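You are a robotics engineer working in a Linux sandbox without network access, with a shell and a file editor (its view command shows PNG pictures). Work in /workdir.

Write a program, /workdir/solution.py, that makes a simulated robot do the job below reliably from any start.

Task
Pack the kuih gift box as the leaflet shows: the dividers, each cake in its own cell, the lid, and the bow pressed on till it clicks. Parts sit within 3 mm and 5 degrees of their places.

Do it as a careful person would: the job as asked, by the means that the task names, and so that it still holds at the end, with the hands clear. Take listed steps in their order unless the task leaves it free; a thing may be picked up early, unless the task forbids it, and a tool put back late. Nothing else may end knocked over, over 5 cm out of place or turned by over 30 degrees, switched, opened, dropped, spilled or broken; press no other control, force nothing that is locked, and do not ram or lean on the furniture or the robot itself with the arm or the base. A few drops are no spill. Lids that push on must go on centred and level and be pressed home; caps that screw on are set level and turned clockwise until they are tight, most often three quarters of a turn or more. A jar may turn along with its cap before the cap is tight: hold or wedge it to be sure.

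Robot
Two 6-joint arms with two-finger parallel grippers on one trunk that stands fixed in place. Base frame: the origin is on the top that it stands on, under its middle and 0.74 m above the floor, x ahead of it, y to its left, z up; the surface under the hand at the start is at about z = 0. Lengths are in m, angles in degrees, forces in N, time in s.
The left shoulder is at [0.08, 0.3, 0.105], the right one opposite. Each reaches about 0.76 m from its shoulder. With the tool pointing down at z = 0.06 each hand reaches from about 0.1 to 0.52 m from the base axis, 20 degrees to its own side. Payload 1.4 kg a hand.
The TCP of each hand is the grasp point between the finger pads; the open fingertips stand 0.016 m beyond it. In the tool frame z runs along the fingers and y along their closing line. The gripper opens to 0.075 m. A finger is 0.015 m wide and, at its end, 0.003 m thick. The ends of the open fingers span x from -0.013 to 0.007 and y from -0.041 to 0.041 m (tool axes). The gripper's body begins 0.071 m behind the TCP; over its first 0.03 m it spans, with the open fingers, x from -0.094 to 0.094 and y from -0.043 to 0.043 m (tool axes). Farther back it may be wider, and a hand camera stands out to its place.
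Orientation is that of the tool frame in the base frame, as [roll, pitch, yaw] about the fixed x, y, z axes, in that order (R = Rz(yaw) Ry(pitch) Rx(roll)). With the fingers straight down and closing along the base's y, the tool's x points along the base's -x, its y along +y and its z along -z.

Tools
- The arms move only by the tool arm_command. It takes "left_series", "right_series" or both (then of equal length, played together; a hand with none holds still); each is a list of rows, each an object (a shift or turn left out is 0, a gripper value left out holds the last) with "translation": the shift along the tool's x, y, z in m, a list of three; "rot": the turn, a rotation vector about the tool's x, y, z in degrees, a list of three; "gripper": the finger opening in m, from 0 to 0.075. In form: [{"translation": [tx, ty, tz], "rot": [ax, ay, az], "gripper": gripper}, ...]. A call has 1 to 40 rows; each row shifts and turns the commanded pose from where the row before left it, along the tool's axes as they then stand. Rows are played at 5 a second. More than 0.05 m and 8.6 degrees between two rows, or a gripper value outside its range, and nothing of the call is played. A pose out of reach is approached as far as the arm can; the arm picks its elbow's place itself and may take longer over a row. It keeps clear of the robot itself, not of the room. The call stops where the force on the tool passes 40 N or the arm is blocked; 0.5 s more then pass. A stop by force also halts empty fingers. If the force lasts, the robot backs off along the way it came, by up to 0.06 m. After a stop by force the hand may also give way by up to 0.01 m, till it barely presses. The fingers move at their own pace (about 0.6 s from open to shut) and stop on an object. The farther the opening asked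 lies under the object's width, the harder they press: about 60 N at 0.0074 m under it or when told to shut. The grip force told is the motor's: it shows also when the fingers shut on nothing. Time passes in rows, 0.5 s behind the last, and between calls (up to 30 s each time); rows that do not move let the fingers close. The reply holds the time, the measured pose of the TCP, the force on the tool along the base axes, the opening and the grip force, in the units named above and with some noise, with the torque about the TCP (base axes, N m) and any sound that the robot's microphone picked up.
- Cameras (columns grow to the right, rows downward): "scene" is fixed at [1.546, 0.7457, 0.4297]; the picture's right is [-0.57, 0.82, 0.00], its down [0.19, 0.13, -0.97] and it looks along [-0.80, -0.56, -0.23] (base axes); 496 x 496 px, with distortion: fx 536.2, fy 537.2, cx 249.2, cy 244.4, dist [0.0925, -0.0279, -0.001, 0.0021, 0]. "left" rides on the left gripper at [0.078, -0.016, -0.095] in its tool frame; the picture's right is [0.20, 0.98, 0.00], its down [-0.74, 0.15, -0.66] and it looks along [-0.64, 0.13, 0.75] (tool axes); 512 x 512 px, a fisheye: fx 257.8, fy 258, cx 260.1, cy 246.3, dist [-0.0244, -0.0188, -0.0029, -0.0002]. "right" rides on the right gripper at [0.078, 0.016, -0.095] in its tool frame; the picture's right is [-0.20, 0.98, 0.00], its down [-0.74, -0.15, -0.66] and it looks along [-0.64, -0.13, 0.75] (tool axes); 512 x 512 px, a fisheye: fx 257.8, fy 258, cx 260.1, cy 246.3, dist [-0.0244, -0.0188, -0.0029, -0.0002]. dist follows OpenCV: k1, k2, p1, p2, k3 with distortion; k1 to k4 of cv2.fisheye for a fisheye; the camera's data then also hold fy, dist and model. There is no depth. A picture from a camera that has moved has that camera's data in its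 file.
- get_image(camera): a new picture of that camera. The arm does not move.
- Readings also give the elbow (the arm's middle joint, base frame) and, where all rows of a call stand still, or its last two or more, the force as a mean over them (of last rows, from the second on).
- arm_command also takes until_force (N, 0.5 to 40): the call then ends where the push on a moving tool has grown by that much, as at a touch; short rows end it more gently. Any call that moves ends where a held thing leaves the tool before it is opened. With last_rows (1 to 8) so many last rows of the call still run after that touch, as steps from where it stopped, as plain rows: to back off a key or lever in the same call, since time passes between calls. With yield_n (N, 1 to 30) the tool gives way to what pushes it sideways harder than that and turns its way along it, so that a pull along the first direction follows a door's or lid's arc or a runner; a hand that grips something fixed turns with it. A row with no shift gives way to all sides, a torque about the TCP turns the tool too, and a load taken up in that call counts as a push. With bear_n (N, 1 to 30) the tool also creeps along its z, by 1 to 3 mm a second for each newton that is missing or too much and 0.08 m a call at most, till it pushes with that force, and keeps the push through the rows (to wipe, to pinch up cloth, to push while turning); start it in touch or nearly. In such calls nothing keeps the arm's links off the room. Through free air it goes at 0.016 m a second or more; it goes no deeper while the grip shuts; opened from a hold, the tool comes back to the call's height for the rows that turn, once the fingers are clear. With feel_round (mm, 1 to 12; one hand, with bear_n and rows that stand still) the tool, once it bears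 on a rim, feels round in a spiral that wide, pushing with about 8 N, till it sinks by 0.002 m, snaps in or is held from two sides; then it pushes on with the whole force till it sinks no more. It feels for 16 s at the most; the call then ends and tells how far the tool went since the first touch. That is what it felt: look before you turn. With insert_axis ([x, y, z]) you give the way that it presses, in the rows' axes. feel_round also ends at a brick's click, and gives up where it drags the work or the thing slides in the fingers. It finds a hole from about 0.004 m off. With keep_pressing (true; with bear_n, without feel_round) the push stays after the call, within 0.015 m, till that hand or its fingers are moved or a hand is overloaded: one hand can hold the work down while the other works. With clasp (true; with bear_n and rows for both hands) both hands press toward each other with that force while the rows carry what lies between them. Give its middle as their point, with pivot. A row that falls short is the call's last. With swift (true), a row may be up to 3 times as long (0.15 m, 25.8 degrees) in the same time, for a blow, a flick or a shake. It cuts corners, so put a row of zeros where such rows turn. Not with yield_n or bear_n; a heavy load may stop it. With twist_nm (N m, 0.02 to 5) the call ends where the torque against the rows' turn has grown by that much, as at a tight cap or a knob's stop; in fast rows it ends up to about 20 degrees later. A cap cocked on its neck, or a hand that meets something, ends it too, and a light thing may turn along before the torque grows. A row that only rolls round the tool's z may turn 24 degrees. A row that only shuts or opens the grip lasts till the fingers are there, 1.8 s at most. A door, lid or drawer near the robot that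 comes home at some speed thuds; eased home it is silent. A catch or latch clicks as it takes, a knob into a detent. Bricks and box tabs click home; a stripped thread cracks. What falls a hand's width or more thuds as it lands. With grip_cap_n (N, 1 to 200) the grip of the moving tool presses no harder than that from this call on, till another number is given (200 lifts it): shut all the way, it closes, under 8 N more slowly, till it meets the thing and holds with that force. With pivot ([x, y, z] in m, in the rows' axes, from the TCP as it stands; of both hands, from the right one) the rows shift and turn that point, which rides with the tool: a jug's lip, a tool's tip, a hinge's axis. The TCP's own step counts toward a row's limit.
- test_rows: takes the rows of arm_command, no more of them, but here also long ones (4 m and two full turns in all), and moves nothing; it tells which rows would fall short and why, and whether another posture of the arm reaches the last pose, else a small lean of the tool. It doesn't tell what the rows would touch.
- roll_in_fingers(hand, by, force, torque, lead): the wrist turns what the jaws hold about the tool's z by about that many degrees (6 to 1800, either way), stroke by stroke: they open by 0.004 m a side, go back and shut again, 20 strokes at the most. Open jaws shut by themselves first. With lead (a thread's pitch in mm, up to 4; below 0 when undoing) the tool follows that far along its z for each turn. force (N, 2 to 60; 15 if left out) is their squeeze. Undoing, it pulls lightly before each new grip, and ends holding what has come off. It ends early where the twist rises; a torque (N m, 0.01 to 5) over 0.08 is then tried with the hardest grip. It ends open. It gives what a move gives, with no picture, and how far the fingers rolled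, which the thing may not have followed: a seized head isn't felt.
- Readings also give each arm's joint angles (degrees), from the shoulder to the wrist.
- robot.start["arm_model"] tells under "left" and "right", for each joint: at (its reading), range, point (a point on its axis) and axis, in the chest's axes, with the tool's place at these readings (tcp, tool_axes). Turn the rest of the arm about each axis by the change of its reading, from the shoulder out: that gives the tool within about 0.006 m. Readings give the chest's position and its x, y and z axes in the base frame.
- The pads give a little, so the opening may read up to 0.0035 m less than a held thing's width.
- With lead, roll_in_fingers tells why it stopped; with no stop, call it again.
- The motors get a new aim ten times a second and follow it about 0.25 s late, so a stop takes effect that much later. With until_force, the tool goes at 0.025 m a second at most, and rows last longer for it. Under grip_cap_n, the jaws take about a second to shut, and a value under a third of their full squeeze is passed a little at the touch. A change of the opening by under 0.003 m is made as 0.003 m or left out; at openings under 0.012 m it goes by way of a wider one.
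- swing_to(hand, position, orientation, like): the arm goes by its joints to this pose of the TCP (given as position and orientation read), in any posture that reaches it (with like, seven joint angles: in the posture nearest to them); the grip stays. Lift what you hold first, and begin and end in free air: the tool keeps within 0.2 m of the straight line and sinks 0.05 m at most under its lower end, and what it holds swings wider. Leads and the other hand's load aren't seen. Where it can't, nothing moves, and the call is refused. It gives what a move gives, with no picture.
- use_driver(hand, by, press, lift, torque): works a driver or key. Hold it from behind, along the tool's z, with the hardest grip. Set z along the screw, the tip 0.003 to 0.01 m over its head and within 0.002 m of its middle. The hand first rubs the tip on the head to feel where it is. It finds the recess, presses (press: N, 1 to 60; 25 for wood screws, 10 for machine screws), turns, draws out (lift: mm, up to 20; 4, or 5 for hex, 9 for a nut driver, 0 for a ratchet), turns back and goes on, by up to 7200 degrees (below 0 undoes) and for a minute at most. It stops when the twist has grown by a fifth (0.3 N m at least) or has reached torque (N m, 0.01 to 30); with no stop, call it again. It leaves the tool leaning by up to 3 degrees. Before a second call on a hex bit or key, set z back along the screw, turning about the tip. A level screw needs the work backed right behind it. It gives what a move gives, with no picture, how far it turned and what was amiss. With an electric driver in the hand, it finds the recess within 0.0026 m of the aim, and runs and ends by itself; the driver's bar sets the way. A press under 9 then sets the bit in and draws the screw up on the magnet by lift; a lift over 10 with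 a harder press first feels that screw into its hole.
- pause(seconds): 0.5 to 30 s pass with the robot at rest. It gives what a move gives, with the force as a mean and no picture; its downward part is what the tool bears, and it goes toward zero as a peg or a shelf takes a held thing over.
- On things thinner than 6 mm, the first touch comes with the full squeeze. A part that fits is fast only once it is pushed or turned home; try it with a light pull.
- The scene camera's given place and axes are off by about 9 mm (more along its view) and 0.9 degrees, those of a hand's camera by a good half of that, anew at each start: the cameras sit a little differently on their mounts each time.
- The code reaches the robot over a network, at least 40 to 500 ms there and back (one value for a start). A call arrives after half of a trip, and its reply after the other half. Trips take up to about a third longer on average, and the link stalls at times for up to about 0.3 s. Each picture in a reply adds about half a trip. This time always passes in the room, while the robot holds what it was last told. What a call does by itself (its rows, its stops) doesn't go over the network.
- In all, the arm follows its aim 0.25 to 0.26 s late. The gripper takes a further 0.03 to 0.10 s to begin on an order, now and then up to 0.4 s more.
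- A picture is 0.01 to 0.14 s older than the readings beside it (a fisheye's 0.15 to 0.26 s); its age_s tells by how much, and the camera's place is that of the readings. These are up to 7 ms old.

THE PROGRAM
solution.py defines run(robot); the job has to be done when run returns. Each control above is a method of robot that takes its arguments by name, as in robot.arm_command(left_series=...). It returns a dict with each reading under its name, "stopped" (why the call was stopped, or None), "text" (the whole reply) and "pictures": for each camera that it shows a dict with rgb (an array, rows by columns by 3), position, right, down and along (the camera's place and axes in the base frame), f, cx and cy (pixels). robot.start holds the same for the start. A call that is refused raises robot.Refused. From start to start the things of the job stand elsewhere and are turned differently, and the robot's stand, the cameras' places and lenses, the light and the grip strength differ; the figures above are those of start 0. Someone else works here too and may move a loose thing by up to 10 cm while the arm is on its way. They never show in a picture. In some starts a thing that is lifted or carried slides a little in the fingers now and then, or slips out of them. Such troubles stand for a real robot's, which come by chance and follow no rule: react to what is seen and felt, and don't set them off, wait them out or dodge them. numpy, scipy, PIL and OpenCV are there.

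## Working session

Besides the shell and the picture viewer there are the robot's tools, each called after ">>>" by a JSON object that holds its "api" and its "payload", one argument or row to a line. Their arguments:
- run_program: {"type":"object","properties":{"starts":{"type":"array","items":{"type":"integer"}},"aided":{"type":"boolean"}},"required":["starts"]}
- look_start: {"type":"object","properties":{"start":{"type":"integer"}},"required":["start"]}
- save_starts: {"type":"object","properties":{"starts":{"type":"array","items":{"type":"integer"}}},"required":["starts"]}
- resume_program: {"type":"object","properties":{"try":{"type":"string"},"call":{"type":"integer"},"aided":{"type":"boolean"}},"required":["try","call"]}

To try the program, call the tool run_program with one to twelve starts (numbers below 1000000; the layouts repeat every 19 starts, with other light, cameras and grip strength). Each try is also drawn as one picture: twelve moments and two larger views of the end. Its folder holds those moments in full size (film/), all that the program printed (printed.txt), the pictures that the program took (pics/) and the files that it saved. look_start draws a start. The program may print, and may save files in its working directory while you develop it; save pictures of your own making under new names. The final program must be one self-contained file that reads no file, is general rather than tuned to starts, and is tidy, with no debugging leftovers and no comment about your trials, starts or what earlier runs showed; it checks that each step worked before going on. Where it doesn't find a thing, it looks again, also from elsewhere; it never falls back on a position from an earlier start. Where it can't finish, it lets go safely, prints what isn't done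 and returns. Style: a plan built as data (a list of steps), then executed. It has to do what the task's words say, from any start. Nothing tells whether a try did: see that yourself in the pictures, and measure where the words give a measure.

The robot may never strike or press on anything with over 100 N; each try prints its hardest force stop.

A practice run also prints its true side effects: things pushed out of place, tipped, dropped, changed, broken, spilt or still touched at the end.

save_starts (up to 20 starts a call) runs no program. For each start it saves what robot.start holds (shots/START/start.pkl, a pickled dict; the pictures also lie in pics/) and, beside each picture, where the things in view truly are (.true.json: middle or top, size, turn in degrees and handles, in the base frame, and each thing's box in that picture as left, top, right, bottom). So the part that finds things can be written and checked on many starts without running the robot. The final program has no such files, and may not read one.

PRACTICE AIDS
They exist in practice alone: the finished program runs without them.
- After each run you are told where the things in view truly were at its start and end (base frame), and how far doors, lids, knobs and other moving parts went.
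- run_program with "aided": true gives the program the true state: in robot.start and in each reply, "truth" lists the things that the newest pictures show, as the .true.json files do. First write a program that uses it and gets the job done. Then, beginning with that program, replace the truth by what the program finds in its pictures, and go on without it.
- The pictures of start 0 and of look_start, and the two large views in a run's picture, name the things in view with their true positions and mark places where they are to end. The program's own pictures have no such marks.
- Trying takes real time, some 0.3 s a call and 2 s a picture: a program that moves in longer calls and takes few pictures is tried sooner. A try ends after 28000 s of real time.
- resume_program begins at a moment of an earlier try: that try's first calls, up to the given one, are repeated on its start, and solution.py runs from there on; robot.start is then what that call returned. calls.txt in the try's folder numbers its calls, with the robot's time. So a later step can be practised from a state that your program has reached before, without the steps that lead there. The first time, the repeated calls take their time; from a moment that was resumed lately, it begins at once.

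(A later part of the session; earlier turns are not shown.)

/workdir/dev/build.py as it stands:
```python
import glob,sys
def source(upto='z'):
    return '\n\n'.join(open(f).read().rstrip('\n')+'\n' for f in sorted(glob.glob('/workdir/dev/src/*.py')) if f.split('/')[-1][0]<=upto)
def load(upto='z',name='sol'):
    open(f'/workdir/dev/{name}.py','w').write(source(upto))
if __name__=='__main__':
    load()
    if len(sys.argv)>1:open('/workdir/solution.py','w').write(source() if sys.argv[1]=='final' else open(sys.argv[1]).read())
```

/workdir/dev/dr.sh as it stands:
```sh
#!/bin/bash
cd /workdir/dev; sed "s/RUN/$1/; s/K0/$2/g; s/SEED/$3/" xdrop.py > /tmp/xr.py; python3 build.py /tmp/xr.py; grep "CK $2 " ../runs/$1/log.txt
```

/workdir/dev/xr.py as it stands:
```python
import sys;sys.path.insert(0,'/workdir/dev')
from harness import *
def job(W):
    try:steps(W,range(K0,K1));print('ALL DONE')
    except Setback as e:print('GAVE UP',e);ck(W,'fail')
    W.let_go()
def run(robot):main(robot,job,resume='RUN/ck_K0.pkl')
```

>>> {"api": "resume_program", "payload": {
  "try": "085_start124",
  "call": 219,
  "aided": true
}}

```text
start 124: the program ran to its end; ended at 655 s after 140 calls; force stops 0; side effects: none; picture: runs/086_start124/film.png
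truly, at the start (base frame, m): gift box middle [0.492, 0.149, 0.019], turned -22.0 degrees; yellow divider middle [0.764, 0.138, 0.017], turned -175.0 degrees; yellow divider middle [0.767, 0.106, 0.017], turned -175.0 degrees; white divider middle [0.77, 0.075, 0.017], turned -175.0 degrees; white divider middle [0.772, 0.043, 0.017], turned -175.0 degrees; yellow tapioca cake middle [0.206, 0.092, 0.018], turned 180.0 degrees; pink layer cake middle [0.267, 0.163, 0.018], turned -173.0 degrees; blue rice cake middle [0.14, 0.087, 0.018], turned -177.0 degrees; green rice cake middle [0.272, 0.097, 0.018], turned -170.0 degrees; red bean cake middle [0.135, 0.153, 0.017], turned -174.0 degrees; green rice cake middle [0.277, 0.032, 0.018], turned -178.0 degrees; blue rice cake middle [0.146, 0.021, 0.018], turned -171.0 degrees; pink layer cake middle [0.201, 0.158, 0.018], turned -175.0 degrees; yellow tapioca cake middle [0.212, 0.026, 0.018], turned -179.0 degrees; clear lid middle [0.747, -0.099, 0.016], turned 89.0 degrees; ribbon bow middle [0.224, -0.241, 0.018], turned -65.0 degrees
truly, at the end (base frame, m): gift box middle [0.444, 0.115, 0.019], turned -80.0 degrees; yellow divider middle [0.474, 0.121, 0.017], turned 100.0 degrees; yellow divider middle [0.414, 0.11, 0.017], turned 100.0 degrees; white divider middle [0.439, 0.146, 0.017], turned -170.0 degrees; white divider middle [0.449, 0.085, 0.017], turned -170.0 degrees; yellow tapioca cake middle [0.373, 0.165, 0.02], turned -80.0 degrees; pink layer cake middle [0.326, 0.129, 0.022], turned -168.0 degrees; blue rice cake middle [0.28, 0.033, 0.046], turned -166.0 degrees; green rice cake middle [0.383, 0.107, 0.022], turned 6.0 degrees; red bean cake middle [0.453, 0.117, 0.02], turned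 36.0 degrees; green rice cake middle [0.277, 0.032, 0.018], turned -178.0 degrees; blue rice cake middle [0.42, 0.108, 0.042], turned -103.0 degrees; pink layer cake middle [0.518, 0.128, 0.022], turned -82.0 degrees; yellow tapioca cake middle [0.346, 0.038, 0.016], turned -76.0 degrees; clear lid middle [0.622, -0.1, 0.016], turned 90.0 degrees; ribbon bow middle [0.224, -0.241, 0.018], turned -65.0 degrees
DROP 0 pink cake [0.328, 0.129, 0.024] -170.0 13 box [ 30.2 116.8  24. ] tray [-119.8  -23.5]
DROP 1 blue cake [0.277, 0.034, 0.046] -174.0 0 box [-55.2 182.6  46.1] tray [-61.9  67.4]
DROP 2 red cake [0.455, 0.114, 0.019] 32.0 180 box [-5.2 -6.  19. ] tray [-245.5    0.9]
DROP 3 green cake [0.384, 0.107, 0.022] 8.0 90 box [-0.6 65.2 22. ] tray [-174.1    2.6]
skip the green cake is not seen
DROP 5 blue cake [0.421, 0.108, 0.042] -106.0 0 box [-5.7 28.5 42. ] tray [-211.1    4.3]
DROP 6 pink cake [0.518, 0.128, 0.022] -82.0 90 box [ -1.8 -70.5  22. ] tray [-309.4   -8.3]
DROP 7 yellow cake [0.346, 0.038, 0.016] -76.0 90 box [-62.5 114.   16.1] tray [-131.1   68.5]

real 230s cpu 12s looks 90 calls 358
```

```bash
cd /workdir/dev; ./dr.sh 085_start122 13 3
```

```text
CK 13 187
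```

>>> {"api": "resume_program", "payload": {
  "try": "085_start122",
  "call": 187,
  "aided": true
}}

```text
start 122: the program ran to its end; ended at 554 s after 120 calls; force stops 0; side effects: none; picture: runs/087_start122/film.png
truly, at the start (base frame, m): gift box middle [0.319, 0.327, 0.019], turned -128.0 degrees; yellow divider middle [0.487, 0.551, 0.017], turned -147.0 degrees; yellow divider middle [0.504, 0.525, 0.017], turned -147.0 degrees; white divider middle [0.522, 0.498, 0.017], turned -147.0 degrees; white divider middle [0.539, 0.471, 0.017], turned -147.0 degrees; yellow tapioca cake middle [0.238, 0.041, 0.018], turned -146.0 degrees; pink layer cake middle [0.249, 0.134, 0.018], turned -139.0 degrees; blue rice cake middle [0.187, 0.0, 0.018], turned -143.0 degrees; green rice cake middle [0.29, 0.083, 0.018], turned -136.0 degrees; red bean cake middle [0.146, 0.052, 0.017], turned -140.0 degrees; green rice cake middle [0.331, 0.031, 0.018], turned -144.0 degrees; blue rice cake middle [0.228, -0.051, 0.018], turned -137.0 degrees; pink layer cake middle [0.197, 0.093, 0.018], turned -141.0 degrees; yellow tapioca cake middle [0.28, -0.01, 0.018], turned -145.0 degrees; clear lid middle [0.577, 0.257, 0.016], turned -51.0 degrees; ribbon bow middle [0.404, 0.173, 0.018], turned -172.0 degrees
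truly, at the end (base frame, m): gift box middle [0.32, 0.328, 0.019], turned -128.0 degrees; yellow divider middle [0.345, 0.309, 0.017], turned -128.0 degrees; yellow divider middle [0.296, 0.346, 0.017], turned -128.0 degrees; white divider middle [0.302, 0.304, 0.017], turned 142.0 degrees; white divider middle [0.339, 0.351, 0.017], turned 142.0 degrees; yellow tapioca cake middle [0.324, 0.237, 0.02], turned -135.0 degrees; pink layer cake middle [0.275, 0.22, 0.032], turned -73.0 degrees; blue rice cake middle [0.405, 0.339, 0.02], turned -128.0 degrees; green rice cake middle [0.294, 0.187, 0.014], turned -83.0 degrees; red bean cake middle [0.272, 0.141, 0.017], turned -107.0 degrees; green rice cake middle [0.349, 0.374, 0.022], turned -39.0 degrees; blue rice cake middle [0.236, 0.228, 0.016], turned -41.0 degrees; pink layer cake middle [0.369, 0.29, 0.02], turned -38.0 degrees; yellow tapioca cake middle [0.35, 0.254, 0.042], turned -128.0 degrees; clear lid middle [0.577, 0.257, 0.016], turned -51.0 degrees; ribbon bow middle [0.404, 0.173, 0.018], turned -172.0 degrees
DROP 0 red cake [0.267, 0.138, 0.017] -109.0 0 box [187.   76.5  16.8] tray [ 55.1 -78.9]
DROP 1 green cake [0.294, 0.19, 0.014] -86.0 0 box [129.4  65.8  13.9] tray [  78.9 -132.4]
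DROP 2 green cake [0.349, 0.374, 0.022] -21.0 90 box [-49.5  -4.1  22. ] tray [ 188.5 -290. ]
DROP 3 blue cake [0.24, 0.227, 0.016] -45.0 90 box [133.4   0.4  16. ] tray [ 141.5 -113.2]
DROP 4 pink cake [0.275, 0.22, 0.032] -73.0 61 box [117.4  32.3  31.9] tray [ 114.2 -136.2]
DROP 5 yellow cake [0.35, 0.254, 0.042] -128.0 87 box [44.4 70.5 41.9] tray [  94.1 -216.1]

real 187s cpu 10s looks 79 calls 306
```

```bash
cd /workdir/dev; ls ../runs | tail -4; ls ../runs/087_start122/d*.pkl | wc -l; diff -rq src src_085; cat build.py; python3 - <<'E'
import pickle,cv2,numpy as np
ims=[]
for run,ns in (('086_start124',(0,1,2,3,5,6,7)),('087_start122',(2,3,4,5))):
  for n in ns:
    side,i,r,t=pickle.load(open('/workdir/runs/%s/d%d_0.pkl'%(run,n),'rb'))
    im=r['pictures'][side]['rgb'][::-1,::-1,::-1]
    ims.append(cv2.resize((255*(im[250:450,150:350]/255.)**.8).astype(np.uint8),None,fx=1.5,fy=1.5,interpolation=cv2.INTER_CUBIC))
ims.append(ims[0]*0)
cv2.imwrite('v.png',np.vstack([np.hstack(ims[j:j+6]) for j in (0,6)]))
E
```

```text
085_start126
085_start127
086_start124
087_start122
12
Files src/e_eye.py and src_085/e_eye.py differ
Files src/g_world.py and src_085/g_world.py differ
Files src/i_ways.py and src_085/i_ways.py differ
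Files src/j_work.py and src_085/j_work.py differ
import glob,sys
def source(upto='z'):
    return '\n\n'.join(open(f).read().rstrip('\n')+'\n' for f in sorted(glob.glob('/workdir/dev/src/*.py')) if f.split('/')[-1][0]<=upto)
def load(upto='z',name='sol'):
    open(f'/workdir/dev/{name}.py','w').write(source(upto))
if __name__=='__main__':
    load()
    if len(sys.argv)>1:open('/workdir/solution.py','w').write(source() if sys.argv[1]=='final' else open(sys.argv[1]).read())
```

View /workdir/dev/v.png

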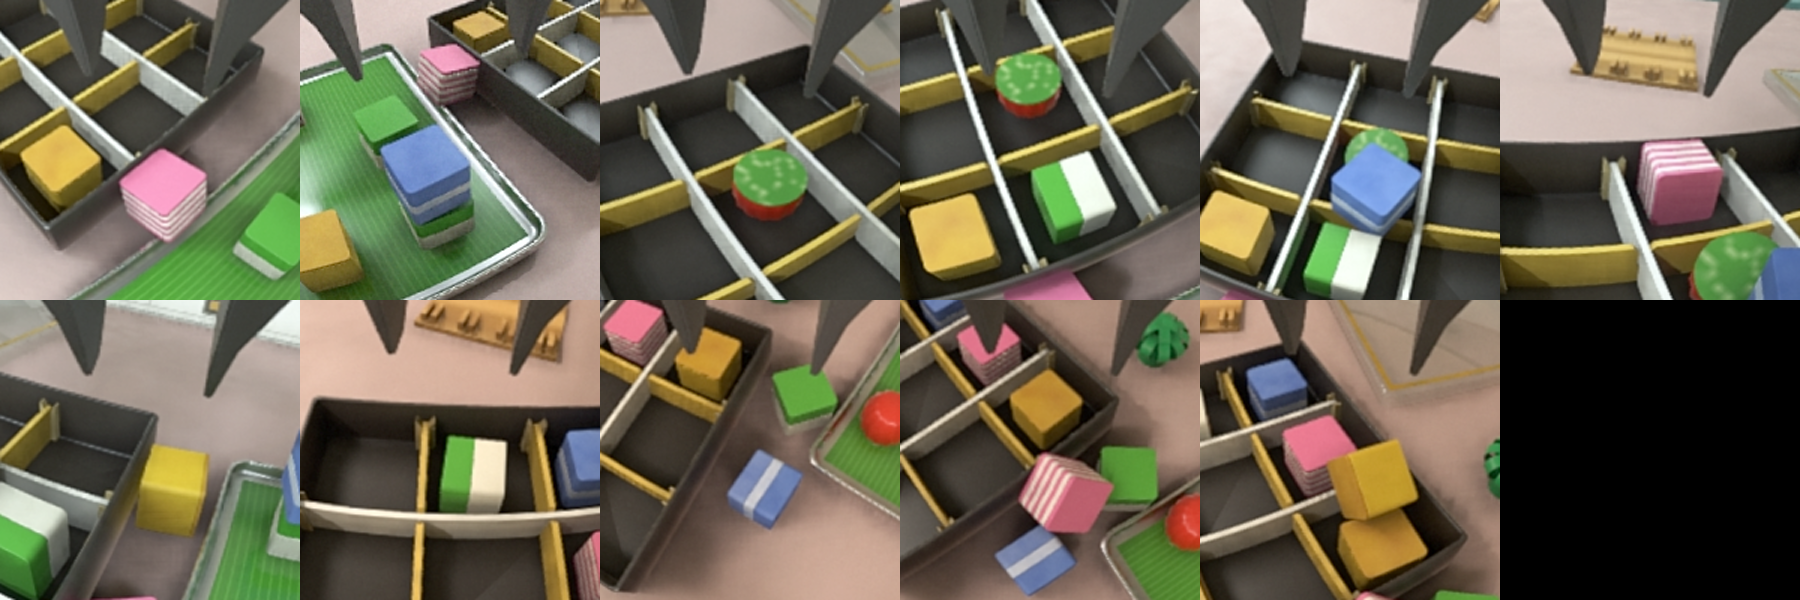

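```bash
cd /workdir/dev; wc -l src/*.py; cat src/b_things.py; cat src/k_plan.py
```

```text
   210 src/a_geometry.py
   189 src/b_things.py
   303 src/c_seeing.py
   171 src/d_belief.py
   106 src/e_eye.py
   144 src/f_arm.py
   239 src/g_world.py
   163 src/h_moves.py
   378 src/i_ways.py
   364 src/j_work.py
    68 src/k_plan.py
  2335 total
# Colours as they look where the table has the first of them.
COLOUR = dict(table=(185, 150, 140), far=(170, 168, 152), hand=(55, 52, 50), card=(50, 47, 44), floor=(58, 55, 52),
              rib=(140, 122, 75), wood=(100, 70, 36), lemon=(165, 122, 38), white=(175, 168, 152),
              gold=(175, 130, 45), steel=(130, 122, 115), leaf=(58, 98, 35), pink=(205, 100, 135),
              yellow=(160, 115, 30), blue=(78, 98, 158), green=(74, 135, 48), red=(160, 40, 28),
              rice=(125, 122, 102), shade=(60, 55, 45), ribbon=(32, 100, 55), paper=(205, 203, 190), print=(95, 92, 82))
STUFF = list(COLOUR)

PITCH = 61 * MM            # from cell to cell of the box
FLOOR = 6 * MM             # top of the box's floor
RIM = 38 * MM
LENGTH = 179 * MM          # of a divider
HEIGHT = 22 * MM
LID_SEAT = 26 * MM         # the lid's lower edge when it is on
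LID_TOP = 16 * MM
STUD_FOOT = 17.6 * MM      # where the bow rests, over the lid's lower edge


def box_shape():
    wall = [(x, side * y, z) for side in (1, -1) for z in (3, 37.5) for x, y in ((90, 90), (92.6, 91), (91.8, 91.8))]
    ribs = [('rib', [(x, slot + side * y, z) for x in (85.2, 90)
                     for y, z in ((2.1, 6), (5, 6), (2.1, 24.8), (4.4, 29.8), (5, 29.8))])
            for slot in (-30.5, 30.5) for side in (1, -1)]
    return Shape([('floor', brick((-90, 90), (-90, 90), (0, 6)), False)] + fourfold([('card', wall)] + ribs))


def divider_shape(stuff):
    return Shape([(stuff, [(side * x, y, z) for side in (1, -1) for y in (-1.5, 1.5)
                           for x, z in ((87, 0), (89.5, 2.3), (89.5, 20.5), (88, 22))])])


SLOTS = [(tint + ' divider', shift(0, y * MM, 6 * MM))
         for tint, y in (('yellow', -48), ('yellow', -16), ('white', 16), ('white', 48))]


def rack_shape():
    blocks = [('wood', brick((x - 10, x + 10), (y - 6.8, y + 6.8), (6, 13)), False)
              for x in (-62, 62) for y in (-48, -16, 16, 48)]
    return Shape([('wood', brick((-75.5, 75.5), (-59.5, 59.5), (0, 6)))] + blocks)


def cake_shape(*layers):
    return Shape([(stuff, slab(16, 2.1, zs)) for stuff, zs in layers])


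def on_leaflet(u, v, out=0):
    """The point u mm from the leaflet's left edge and v mm up from its foot; x points out of its face."""
    return out - .485 * v, u - 214, .875 * v


STEP_PICTURES = [[(u + 102.5 * (k % 4), v - 88 * (k // 4)) for u, v in ((46, 249), (98, 237), (77, 191), (24, 207))]
                 for k in range(7)]
PICTURES = STEP_PICTURES + [[(90, 87), (158, 72), (133, 12), (66, 32)], [(283, 12), (352, 12), (352, 81), (283, 81)]]


def leaflet_shape():
    board = [on_leaflet(*corner) for corner in brick((0, 428), (0, 303), (-3, 0))]
    return Shape([('paper', board)] + [('print', [on_leaflet(u, v, out) for u, v in picture for out in (0, .3)])
                                       for picture in PICTURES])


# A finger from its tip back: tool z, x of its back edge, and y of its inner and outer faces (mm).
FINGER = [(14, -1, .2, 2.7), (8, -10, .2, 3.8), (0, -17, .2, 5.3), (-9, -25.6, .8, 6.7), (-16, -31.7, 1.2, 8.7),
          (-28, -43, 2, 13.8), (-40, -52, 2.5, 18.7), (-49, -58, 2.5, 22.5), (-72, -75, 2.5, 24)]
FRONT = 7                  # tool x of the fingers' front faces (mm)


@functools.lru_cache(64)
def hand_shape(opening):
    """The gripper at an opening given in mm."""
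    fingers = [('hand', [(x, side * (opening / 2 + y), z) for z, back, inner, outer in FINGER[i:i + 2]
                         for x, y in ((FRONT, 0), (FRONT, outer), (back, inner), (back, inner + 1))], i < 7)
               for side in (1, -1) for i in range(len(FINGER) - 1)]
    return Shape(fingers + [('hand', brick((-90, 8), (-70, 70), (-112, -64)), False),
                            ('hand', brick((-70, -7), (-32, 32), (-220, -112)), False)])


@functools.lru_cache(64)
def hand_balls(opening, camera_y):
    """Balls (x, y, z, radius) that fill the gripper and its camera at an opening given in mm."""
    table, balls = np.array(FINGER, float)[::-1], []
    for z in (13, 8, 2, -5, -13, -23, -36, -52):
        back, outer = (np.interp(z, table[:, 0], table[:, column]) for column in (1, 3))
        for x, r in ((FRONT - outer / 2, outer / 2), ((FRONT + back) / 2, outer / 3), (back + 2, 2)):
            balls += [(x, side * (opening / 2 + r), z, r) for side in (1, -1)]
    balls += [(x, y, -88, 24) for x in (-68, -44, -20) for y in (-35, 0, 35)]
    balls += [(-44, 0, -125, 36), (-44, 0, -166, 42), (-80, 0, -166, 32)]
    balls += [(78, camera_y, -95, 16), (88, camera_y, -107, 16)]
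    balls += [(52, camera_y, -112, 11), (26, camera_y / 2, -122, 11), (4, 0, -128, 14)]
    return np.array(balls) * MM


SHAPES = {
    'box': box_shape(),
    'yellow divider': divider_shape('lemon'),
    'white divider': divider_shape('white'),
    'rack': rack_shape(),
    'leaflet': leaflet_shape(),
    'tray': Shape([('leaf', brick((-102, 102), (-102, 102), (0, 3.3)))] + fourfold(
        [('steel', [(x, side * (x - 2), z) for side in (1, -1)
                    for x, z in ((102, 0), (102, 4), (109, 11), (112, 10))])])),
    'pink cake': cake_shape(('pink', (0, 28))),
    'yellow cake': cake_shape(('yellow', (0, 28))),
    'blue cake': cake_shape(('blue', (0, 10)), ('rice', (10, 16)), ('blue', (16, 28))),
    'green cake': cake_shape(('rice', (0, 15.3)), ('green', (15.3, 28))),
    'red cake': Shape([('red', lathe([(15.9, 0), (17.5, 8), (16.7, 15), (13.4, 21), (5, 26)]))]),
    'lid': Shape(fourfold([('gold', [(x, side * x, z) for x in (87.6, 91.6) for side in (1, -1) for z in (16, 16.3)])])
                 + [('gold', lathe([(14.2, 16), (14.2, 17.6)])),
                    ('gold', lathe([(7.8, 17.6), (7.8, 31.3), (6.8, 32.3)]))]),
    'bow': Shape([('ribbon', lathe([(12.3, 0), (12.3, 17.2)])),
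                  ('ribbon', lathe([(18, 17.2), (22.7, 22), (22.6, 27), (17, 32), (8, 36.8)]))]),
}

# The turn after which a thing looks the same again, where that is not a quarter turn.
PERIODS = {'yellow divider': 180, 'white divider': 180, 'rack': 180, 'leaflet': 360, 'red cake': 15, 'bow': 15}

# In its cell a cake's sides are in the shade, and its top is what shows.
TOPS = {tint + ' cake': Shape([(tint, slab(16, 2.1, (27.5, 28))), ('shade', slab(16, 2.1, (0, 27.5)), False)])
        for tint in ('pink', 'yellow', 'blue', 'green')}

# What an arm has to keep clear of, where that is more than the eye makes out.
BULKS = {
    'lid': Shape([('gold', brick((-97, 97), (-97, 97), (0, 16))), ('gold', lathe([(8, 16), (8, 32)], 8))]),
    'leaflet': Shape([('paper', [on_leaflet(u, v, 2) for u in (-4, 432) for v in (0, 307)]
                       + brick([-195], (-216, 216), [0])),
                      ('far', brick((-400, -245), (-1500, 1500), (0, 1500)))]),
    'red cake': Shape([('red', lathe([(17.5, 0), (17.5, 26)], 8))]),
    'bow': Shape([('ribbon', lathe([(12.3, 0), (22.7, 20), (22.7, 30), (8, 37)], 8))]),
}
BULKS = SHAPES | BULKS
TRUNK = Shape([('hand', np.add(lathe([(50, 0), (50, 120)], 8), (30, 20, 0))),
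               ('hand', np.add(lathe([(50, 120), (60, 900)], 8), (30, 20, 0)))]
              + [('hand', brick((0, 120), (y - 60, y + 60), (0, 90))) for y in (-300, 300)])


def square(half, z, count=4):
    """Points spread along the sides of a square."""
    side = [(half, y, z) for y in np.linspace(-half, half, 2 * count + 1)[1::2]]
    return np.concatenate([apply(about(2, k * np.pi / 2), side) for k in range(4)])


def ring(radius, z, count=12):
    return lathe([(radius, z)], count)


def cake_look(tint):
    return 0, [(tint, True, ring(7, 22, 6)), (tint, False, ring(36, 14))]


def divider_look(tint):
    along = np.linspace(-70, 70, 8)
    return 180, [(tint, True, [(0, 0, 14)]), (tint, True, brick(along, [0], [14])),
                 (tint, False, brick(along, (-25, 25), [14])), (tint, False, brick((-115, 115), [0], [14]))]


def laden_box_look(load):
    tops = [(kind.split()[0], True, ring(7, 26, 6) + pose[:3, 3] / MM) for kind, pose in load if 'cake' in kind]
    return 360 if tops else 90, [('table', False, ring(80, 20)), ('dark', True, square(85, 30, 3)),
                                 ('dark', False, square(125, 10)), *tops]


# How each kind is first spotted: the turn after which it repeats (0: no turn is tried), and rows of
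# (tint, whether these points have it, points in mm). The first row holds for any turn.
LOOKS = {
    'box': (0, [('dark', True, ring(75, 25)), ('dark', False, ring(145, 19, 24))]),
    'tray': (90, [('green', True, ring(40, 4) + ring(90, 4)), ('green', True, square(90, 4, 6)),
                  ('green', False, square(125, 8, 6))]),
    'full rack': (360, [('yellow', True, ring(30, 10)),
                        ('yellow', True, brick((-50, -25, 0, 25, 50), (-48, -16), [20])),
                        ('pale', True, brick((-70, -35, 0, 35, 70), (16, 48), [22])),
                        ('table', True, brick((-115, 115), (-48, 0, 48), [10]) + brick((-50, 0, 50), (-90, 90), [8]))]),
    'rack': (360, [('yellow', True, ring(30, 6)), ('yellow', True, brick((-65, -25, 25, 65), (-50, 50), [6])),
                   ('table', True, brick((-105, 105), (-48, 0, 48), [0]) + brick((-50, 0, 50), (-88, 88), [0]))]),
    'lid': (90, [('yellow', True, ring(3, 24, 4)), ('gilt', True, square(91, 16, 8)), ('gilt', False, square(55, 16))]),
    'leaflet': (360, [('paper', True, [(-5, 0, 25)]), ('table', True, [(25, y, 0) for y in range(-200, 201, 50)]),
                      ('paper', False, [on_leaflet(*np.mean(picture, 0)) for picture in PICTURES]),
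                      ('paper', True, [on_leaflet(*np.mean(picture, 0) + (du, 0)) for picture in PICTURES
                                       for du in (-50, 50)])]),
    'bow': (0, [('ribbon', True, ring(10, 25, 6)), ('ribbon', False, ring(42, 20))]),
    'green cake': (0, [('green', True, ring(7, 28, 6)), ('pale', True, brick([17], (-8, 0, 8), (5, 9, 13))),
                       ('bright', True, ring(7, 28, 6))]),
    **{tint + ' cake': cake_look(tint) for tint in ('pink', 'yellow', 'blue', 'red')},
    'yellow divider': divider_look('yellow'),
    'white divider': divider_look('pale'),
}
# The tint of each stuff, and the share of its pixels that usually shows it.
TINT_OF = dict(card=('dark', .7), lemon=('yellow', .9), white=('pale', .55), gold=('gilt', .55), leaf=('green', .7),
               pink=('pink', .55), yellow=('yellow', .95), blue=('blue', .9), green=('green', .9), rice=('pale', .7),
               red=('red', .85), ribbon=('ribbon', .8), paper=('pale', .95), wood=('yellow', .9))
# ---------------------------------------------------------------- the plan

@dataclass(eq=False)
class Part:
    """One part of the leaflet: its picture's number, its kind and its place in the box's axes."""
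    picture: int
    kind: str
    place: np.ndarray

    @property
    def family(self):
        return self.kind.split()[-1]


@dataclass
class Step:
    """One step of the plan: what it is called, the packer's job that does it, and that job's arguments."""
    title: str
    job: Callable
    details: tuple = ()


def in_cell(picture, tint, column, row):
    return Part(picture, tint + ' cake', shift(column * PITCH, row * PITCH, FLOOR))


def packing(parts, later=()):
    """A step for each of these parts; they and the later ones are to go in with the box in one place."""
    return [Step(f'put in the {part.kind} of picture {part.picture}', Packer.pack, (part, [*parts[k + 1:], *later]))
            for k, part in enumerate(parts)]


DIVIDERS = [Part(2, 'yellow divider', flat(0, PITCH / 2, 0, FLOOR)),
            Part(2, 'yellow divider', flat(0, -PITCH / 2, 0, FLOOR)),
            Part(3, 'white divider', flat(PITCH / 2, 0, np.pi / 2, FLOOR)),
            Part(3, 'white divider', flat(-PITCH / 2, 0, np.pi / 2, FLOOR))]
CAKES = [in_cell(4, 'yellow', 1, 1), in_cell(4, 'pink', 0, 1), in_cell(4, 'blue', -1, 1),
         in_cell(5, 'red', 0, 0), in_cell(5, 'green', 1, 0), in_cell(5, 'green', -1, 0),
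         in_cell(6, 'blue', 1, -1), in_cell(6, 'pink', 0, -1), in_cell(6, 'yellow', -1, -1)]
LID = Part(7, 'lid', shift(z=LID_SEAT))
BOW = Part(8, 'bow', shift(z=LID_SEAT + STUD_FOOT))

PLAN = [
    Step('lift the hands', Packer.rise),
    Step('find everything', Packer.survey),
    Step('draw far dividers within reach', Packer.draw_dividers, (DIVIDERS,)),
    Step('stand the box for the dividers', Packer.stage, (DIVIDERS,)),
    *packing(DIVIDERS),
    Step('draw a far lid within reach', Packer.draw_lid, ([*CAKES, LID, BOW],)),
    Step('stand the box for the cakes', Packer.stage, ([*CAKES, LID, BOW],)),
    *packing(CAKES, [LID, BOW]),
    *[Step(f'check the {cake.kind} of picture {cake.picture} again', Packer.pack, (cake, [])) for cake in CAKES],
    Step('press the lid on', Packer.pack, (LID, [BOW])),
    Step('press the bow on till it clicks', Packer.pack, (BOW, [])),
]


def run(robot):
    packer, left = Packer(robot), list(PLAN)
    try:
        while left:
            packer.persist(left[0].job, *left[0].details)
            left.pop(0)
    except Setback as setback:
        print(f'Gave up: {setback}. Not done:', '; '.join(step.title for step in left))
    packer.let_go()
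    if not left:
        print('The box is packed.')
```

```bash
cd /workdir/dev; cat src/j_work.py
```

```text
# ---------------------------------------------------------------- the work

TRIES = 7
SET_DOWN = spread(1.5, 1.5, 1.5, 1, 1, 2)       # how far a thing may move as the fingers shut on it or let it go
ON_TABLE = spread(2, 2, .3, .1, .1, 1.5)


class Packer(Planner):
    """Does the steps of the plan, and checks each."""

    def confirm(self, arm, *things):
        """Makes sure by a picture that these things are there, and about where they were thought to be."""
        expected = [thing.pose for thing in things]
        self.look(arm, *things)
        for thing, pose in zip(things, expected):
            if thing.missed or thing.seen < self.looks - 1:
                raise Setback(f'the {thing.kind} is not seen', thing)
            if thing.parent is not arm.tool and self.astray(thing, pose, .012, 10 * DEG):
                raise Setback(f'the {thing.kind} is not where it was')

    @staticmethod
    def astray(thing, pose, *limits):
        """Whether a thing is farther from a pose than a distance or an angle, in all turns of its symmetry."""
        spin = yaw_of(inv(pose) @ thing.pose)
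        spin -= wrap(spin, thing.period) * (thing.period > 45 * DEG)
        return (apart(pose @ about(2, spin), thing.pose) > limits).any()

    def shift_tool(self, arm, *goals, **how):
        if arm.line(*goals, **how):
            raise Setback('the hand was stopped')

    def lower(self, arm, *goals, within=6 * MM, stride=.004):
        """Lowers a held part slowly, and makes sure that it has not come to rest on something."""
        self.shift_tool(arm, *goals, stride=stride)
        if (arm.pose - goals[-1])[2, 3] > within:
            raise Setback(f'the {arm.held.kind} is caught on its way down')

    def back_off(self, arm):
        """Lifts the tool clear: straight up, or backward too where the reach runs out."""
        upward = raised(arm.pose, .05)
        if arm.strain(arm.joints_for(upward)) < .6:
            self.shift_tool(arm, upward, loosely=True)
        else:
            self.shift_tool(arm, *[raised(arm.pose, *lift) for lift in PICK_LIFTS[1:]], stride=.008, loosely=True)

    def clear(self, arm):
        """Backs off if the tool is down among the things."""
        if arm.pose[2, 3] < .07 + .025 * (self.lid.parent is self.box):
            self.back_off(arm)

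    @staticmethod
    def grips(arm, hold):
        """Whether the shut fingers have a thing of the right width between them."""
        if hold.shut:
            return arm.opening < hold.width + 4 * MM and (arm.opening > hold.shut + MM or arm.squeeze > 2)
        return .35 * hold.width < arm.opening < hold.width + 4 * MM and arm.squeeze > 5

    def seize(self, arm, thing, grasp):
        """Brings the open fingers round a thing, looking on the way, and shuts them."""
        hold, gape = HOLDS[thing.kind], self.gape(thing)
        wide = hold.width + hold.spare
        self.go(self.use(arm), arm.joints_for(raised(thing.pose @ grasp, *PICK_LIFTS[-1])), grip=wide)
        if gape < wide:
            arm.grip(gape)
        self.confirm(arm, thing)
        self.shift_tool(arm, raised(thing.pose @ grasp, *PICK_LIFTS[1]))
        self.confirm(arm, thing)
        arm.settle(thing.pose @ grasp, MM * (1 + arm.strain(arm.q)))
        if hold.shut:
            arm.grip(hold.width + RUN_UP)
        arm.grip(hold.shut, hold.force)
        if not self.grips(arm, hold):
            arm.grip(gape)
            raise Setback(f'the grip on the {thing.kind} is amiss', thing)
        arm.held, thing.taken_at, thing.taken_from = thing, arm.pose, thing.parent
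        squared = untwist(inv(arm.pose) @ thing.pose @ grasp) * [1, 0, 1, 0, 1, 0]
        thing.put(arm.tool, arm.pose @ twist(squared) @ inv(grasp), np.zeros(6))
        self.belief.loosen(thing, .6 * thing.play())

    def release(self, arm, parent, spare=8 * MM):
        thing, arm.held = arm.held, None
        thing.put(parent, thing.pose, SET_DOWN)
        arm.grip(HOLDS[thing.kind].width + spare)

    def lay_flat(self, thing, doubt, parent=None):
        pose = thing.pose
        thing.put(parent, flat(*pose[:2, 3], yaw_of(pose), self.level(thing.kind, pose)), doubt)

    def slide(self, haul):
        """Takes the box by its wall, and leads it over the table."""
        arm = haul.arm
        self.seize(arm, self.box, haul.grasp)
        self.shift_tool(arm, *raised(haul.poses[1:], 1.5 * MM), haul.poses[-1], stride=.012)
        self.release(arm, None, 14 * MM)
        self.lay_flat(self.box, ON_TABLE)
        self.back_off(arm)
        self.confirm(arm, self.box)

    def tug(self, haul):
        """Takes a divider by its tip, swings the rack with it and draws it along its slot."""
        arm, divider, rack = haul.arm, haul.thing, self.rack
        self.seize(arm, divider, haul.grasp)
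        rack.home = rack.pose if rack.home is None else rack.home
        poses = haul.poses @ inv(haul.poses[0]) @ arm.pose
        arm.line(*poses[1:], stride=.006)
        arm.line(arm.pose)
        self.release(arm, None, 14 * MM)
        rack.local = divider.pose @ inv(haul.after[divider])
        self.lay_flat(rack, spread(6, 2, .3, .1, .1, 2))
        divider.put(rack, rack.pose @ haul.after[divider], IN_RACK * [3, 2, 1, 4, 1, 4])
        self.back_off(arm)
        self.confirm(arm, divider)

    def stroke(self, haul):
        """Draws the lid along with a fingertip that bears lightly on it."""
        arm, lid, grasp = self.use(haul.arm), self.lid, haul.grasp
        self.go(arm, arm.joints_for(raised(lid.pose @ grasp, *PICK_LIFTS[-1])), grip=haul.opening)
        self.confirm(arm, lid)
        self.shift_tool(arm, raised(lid.pose @ grasp, *PICK_LIFTS[1]))
        self.confirm(arm, lid)
        start = lid.pose
        arm.settle(raised(start @ grasp, 6 * MM), MM)
        self.shift_tool(arm, raised(start @ grasp, -10 * MM), stride=.004)
        if abs(arm.pose - start @ grasp)[2, 3] > 4.5 * MM:
            raise Setback('the fingertip has missed the lid', lid)
        touch = arm.pose
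        stopped = arm.line(*raised(haul.path[1:] @ inv(haul.path[0]) @ start @ grasp, -10 * MM), stride=.007)
        lid.put(None, frame((arm.pose - touch)[:3, 3] * [1, 1, 0]) @ start, ROUGH / 2)
        if stopped:
            raise Setback('the hand was stopped', lid)
        self.back_off(arm)
        self.inspect(lid)

    def stage(self, parts, hauls=()):
        """Slides the box to where these parts go in with ease, and out of the way of these hauls."""
        stand = self.stand(parts, hauls)
        if stand:
            drag, turn = stand
            if (apart(drag.path[0], drag.path[-1]) > (.008, 2 * DEG)).any():
                self.slide(drag)
            self.box.relabel(turn)

    def draw_dividers(self, parts):
        """Brings far dividers within reach; the box makes way if need be."""
        self.stage(parts, self.tugs(self.box))
        for _ in range(6):
            hauls = self.tugs()
            if not hauls:
                return
            self.tug(hauls[0])

    def draw_lid(self, parts):
        """Brings a far lid within reach, stroke by stroke; the box makes way if need be."""
        for _ in range(4):
            if self.lid_lack(self.lid.pose) < .02:
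                return
            haul, unhindered = self.lid_haul(), self.lid_haul(self.box)
            lack = self.lid_lack(haul.path[-1]) if haul else np.inf
            if unhindered and self.lid_lack(unhindered.path[-1]) < lack - .015:
                self.stage(parts, [unhindered])
                haul = self.lid_haul()
            if haul is None:
                return
            self.stroke(haul)

    def bearing(self, way, offset):
        """The tool pose that has the held part at its place, but for an offset in the place's axes."""
        return self.seat(way.thing, way.place) @ offset @ inv(way.thing.local)

    def seat(self, thing, place):
        """A place in the base frame; the bow's goes by the lid as it truly sits."""
        pose = self.box.pose @ place
        return frame(apply(self.lid.pose, [(0, 0, STUD_FOOT)])[0], pose[:3, :3]) if thing is self.bow else pose

    def set_cake(self, way):
        arm = way.arm
        self.shift_tool(arm, self.bearing(way, shift(z=.04)))
        self.confirm(arm, way.thing, self.box)
        self.lower(arm, self.bearing(way, shift(z=.038)), self.bearing(way, shift(z=.004)), stride=.008)
        arm.settle(self.bearing(way, shift(z=MM)), .7 * MM)
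        self.release(arm, self.box)
        self.lay_flat(way.thing, ON_TABLE, self.box)

    def slot_divider(self, way):
        """Dips the far end in behind the rim, leads it to the far wall and lowers the near end after it."""
        arm, pose = way.arm, lambda *stage: self.bearing(way, dipped(way.grasp, *stage))
        self.shift_tool(arm, pose(.05, -.009, 2), pose(.036, -.009, DIP))
        for height in (.033, .032):
            self.confirm(arm, way.thing, self.box)
            arm.settle(pose(height, -.009, DIP), MM, .12)
        heights = FLOOR + np.arange(0, .011, MM)
        q = arm.joints_for(np.array([pose(height, 0, 0) for height in heights]))
        low = heights[np.argmax(np.r_[self.room(arm, q, .011)[:-1] > MM, True])]
        self.shift_tool(arm, pose(.032, .002, DIP), stride=.004)
        self.lower(arm, pose(.031, .003, 0), pose(.02, .003, 0))
        home = pose(low - 2 * MM, .002, 0)
        self.lower(arm, home, within=14 * MM)
        short = (arm.pose - home)[2, 3] - 2 * MM
        if short > 3 * MM:      # the far end hangs low in the fingers, and has met the floor first
            dip = -short / (LENGTH / 2 + abs(way.grasp[0, 3])) / DEG
            self.lower(arm, pose(low - 2 * MM + short, .002, dip), within=7 * MM)
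        self.release(arm, self.box)
        way.thing.put(self.box, self.box.pose @ way.place, IN_SLOTS)

    def press_on(self, way):
        """Lowers the lid or the bow onto its seat, centred and level; the lid is pressed home as it is held."""
        arm, under = way.arm, self.lid if way.thing is self.bow else self.box
        aside = self.dice.uniform(-1, 1, 2) * min(self.setbacks, 2) * .7 * MM
        self.shift_tool(arm, self.bearing(way, shift(z=.024)))
        for height in (.02, .017 if way.thing is self.bow else .019):
            self.confirm(arm, way.thing, under)
            arm.settle(self.bearing(way, shift(*aside, height)), .6 * MM, way.thing.shape.radius)
        goal = self.bearing(way, shift(*aside, .004))
        self.shift_tool(arm, goal, stride=.004)
        short = (arm.pose - goal)[:3, 3]
        if short[2] > 6 * MM or norm(short[:2]) > 4.5 * MM:
            raise Setback(f'the {way.thing.kind} is caught on its way down', way.thing, under)
        self.clicked = arm.press(8 if way.thing is self.lid else 2) and way.thing is self.bow
        self.release(arm, self.box, 12 * MM)
        self.belief.loosen(way.thing, ASKEW / 2)

    def click_bow(self):
        """Presses on the bow's top with the shut fingertips till it clicks."""
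        top = lambda: apply(self.bow.pose, [(0, 0, self.bow.shape.high[2])])[0]
        arm, pose = self.poke(top())
        self.go(self.use(arm), arm.joints_for(raised(pose, .03)))
        arm.grip(0, 20)
        self.confirm(arm, self.bow, self.lid)
        pose = frame(top() - (pose @ [.003, 0, .0145, 0])[:3], pose[:3, :3])
        arm.settle(raised(pose, .005))
        self.shift_tool(arm, pose)
        self.clicked = arm.press(37)
        self.back_off(arm)
        self.look(arm, self.bow, self.lid)

    def sits(self, part):
        """Whether a part is seen at its place; before saying no, looks again from elsewhere."""
        thing = self.packed.get(part)
        within = (min(1.6 + .2 * self.setbacks, 2.2) if part.family == 'cake' else 3.5) * MM
        if thing is None or thing.parent is not self.box:
            return False
        for again in (False, True):
            if again or thing.seen != self.looks or part.family == 'divider':
                self.inspect(thing)
            if part.family == 'divider':
                ends = apply(inv(self.box.pose @ part.place) @ thing.pose, brick((-.085, .085), [0], [HEIGHT]))
                if (abs(ends[:, 1:] - [0, HEIGHT]) < 3.5 * MM).all():
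                    thing.put(self.box, self.box.pose @ part.place, SNUG)
                    return True
            elif thing is self.lid:
                if self.lid_is_home():
                    return True
            elif not self.astray(thing, self.seat(thing, part.place), within, 3.5 * DEG):
                return True
        return False

    def lid_is_home(self):
        """The lid lies low and level only with the rim inside it; then it also tells where the box stands."""
        lid, box = self.lid, self.box
        level = flat(*lid.pose[:2, 3], yaw_of(lid.pose), LID_SEAT)
        if self.astray(lid, level, 3 * MM, 2 * DEG) or self.astray(lid, box.pose, .05, 20 * DEG):
            return False
        box.local = shift(*(level - box.pose)[:2, 3]) @ box.local
        lid.put(box, level, 3 * SNUG)
        return True

    def choose(self, part, ahead):
        """A way to put a part in; the lid or the box is first brought within reach where that is needed."""
        way = self.way(part)
        if part.kind == 'lid' and self.lid.parent is None and not (way and way.cost < 1.5):
            self.draw_lid([part])
            way = self.way(part)
        if way is None:
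            self.stage([part, *ahead])
            way = self.way(part)
        if way is None:
            under = self.lid if self.covered(self.box) else self.box
            raise Setback(f'there is no way to take the {part.kind} to its place', *self.spares(part), under)
        return way

    def bring(self, part, way):
        """Takes a part and brings it to its place."""
        arm, thing = way.arm, way.thing
        if arm.held is None:
            self.seize(arm, thing, way.grasp)
            self.packed[part] = thing
            self.back_off(arm)
            self.confirm(arm, thing)
        self.go(self.use(arm), arm.joints_for(self.bearing(way, shift(z=PUT_LIFTS[-1][0]))))
        self.confirm(arm, thing, self.lid if thing is self.bow else self.box)
        dict(divider=self.slot_divider, cake=self.set_cake, lid=self.press_on, bow=self.press_on)[part.family](way)
        self.back_off(arm)
        self.look(arm, thing, *[self.box] * (not self.covered(self.box)))

    def pack(self, part, ahead):
        """Puts a part in its place, unless it is there, and checks it; those ahead count if the box must move."""
        if not self.sits(part):
            self.bring(part, self.choose(part, ahead))
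            if not self.sits(part):
                raise Setback(f'the {part.kind} does not sit right')
        if part.kind == 'bow' and not self.clicked:
            self.click_bow()
            if not (self.clicked and self.sits(part)):
                raise Setback('the bow has not clicked home')

    def recover(self, doubted):
        """Gets the hands clear after a setback, and looks for what is in doubt."""
        for arm in self.arms:
            thing = arm.held
            if thing:
                arm.send(arm.aim[None].repeat(4, 0))
            if thing is self.box:
                self.release(arm, None, 14 * MM)
                self.lay_flat(thing, ON_TABLE)
            elif thing and not self.grips(arm, HOLDS[thing.kind]):
                arm.held, doubted = None, {thing, *doubted}
                self.lay_flat(thing, ROUGH)
            self.clear(arm)
        for thing in doubted:
            arm = self.holder(thing)
            if arm and thing is not self.bow:       # the round bow can hang askew without showing it
                self.park(arm)
                if self.look(arm, thing):
                    continue
            if arm:
                self.put_back(arm)
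            self.inspect(thing)

    def put_back(self, arm):
        """Returns a held part to where it was taken from."""
        thing = arm.held
        self.go(self.use(arm), arm.joints_for(raised(thing.taken_at, *PICK_LIFTS[-1])))
        self.shift_tool(arm, *[raised(thing.taken_at, *lift) for lift in PICK_LIFTS[1::-1]], stride=.004)
        self.release(arm, thing.taken_from)
        if thing.family != 'divider':
            self.lay_flat(thing, 3 * ON_TABLE, thing.parent)
        self.back_off(arm)

    def persist(self, job, *details):
        """Does a job, and takes it up afresh after a setback."""
        doubted = None
        for self.setbacks in range(TRIES):
            try:
                if doubted is not None:
                    self.recover(doubted)
                return job(self, *details)
            except (Setback, self.robot.Refused) as setback:
                print('Setback:', setback)
                doubted = getattr(setback, 'doubted', ())
        raise Setback('too many setbacks')

    def let_go(self):
        """Puts back what a hand still holds, and tucks both arms in."""
        for arm in self.arms:
            try:
                self.persist(Packer.withdraw, arm)
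            except Setback:
                print(f'The {arm.side} arm could not be tucked in.')

    def withdraw(self, arm):
        if arm.held:
            self.put_back(arm)
        self.clear(arm)
        self.park(arm)
```

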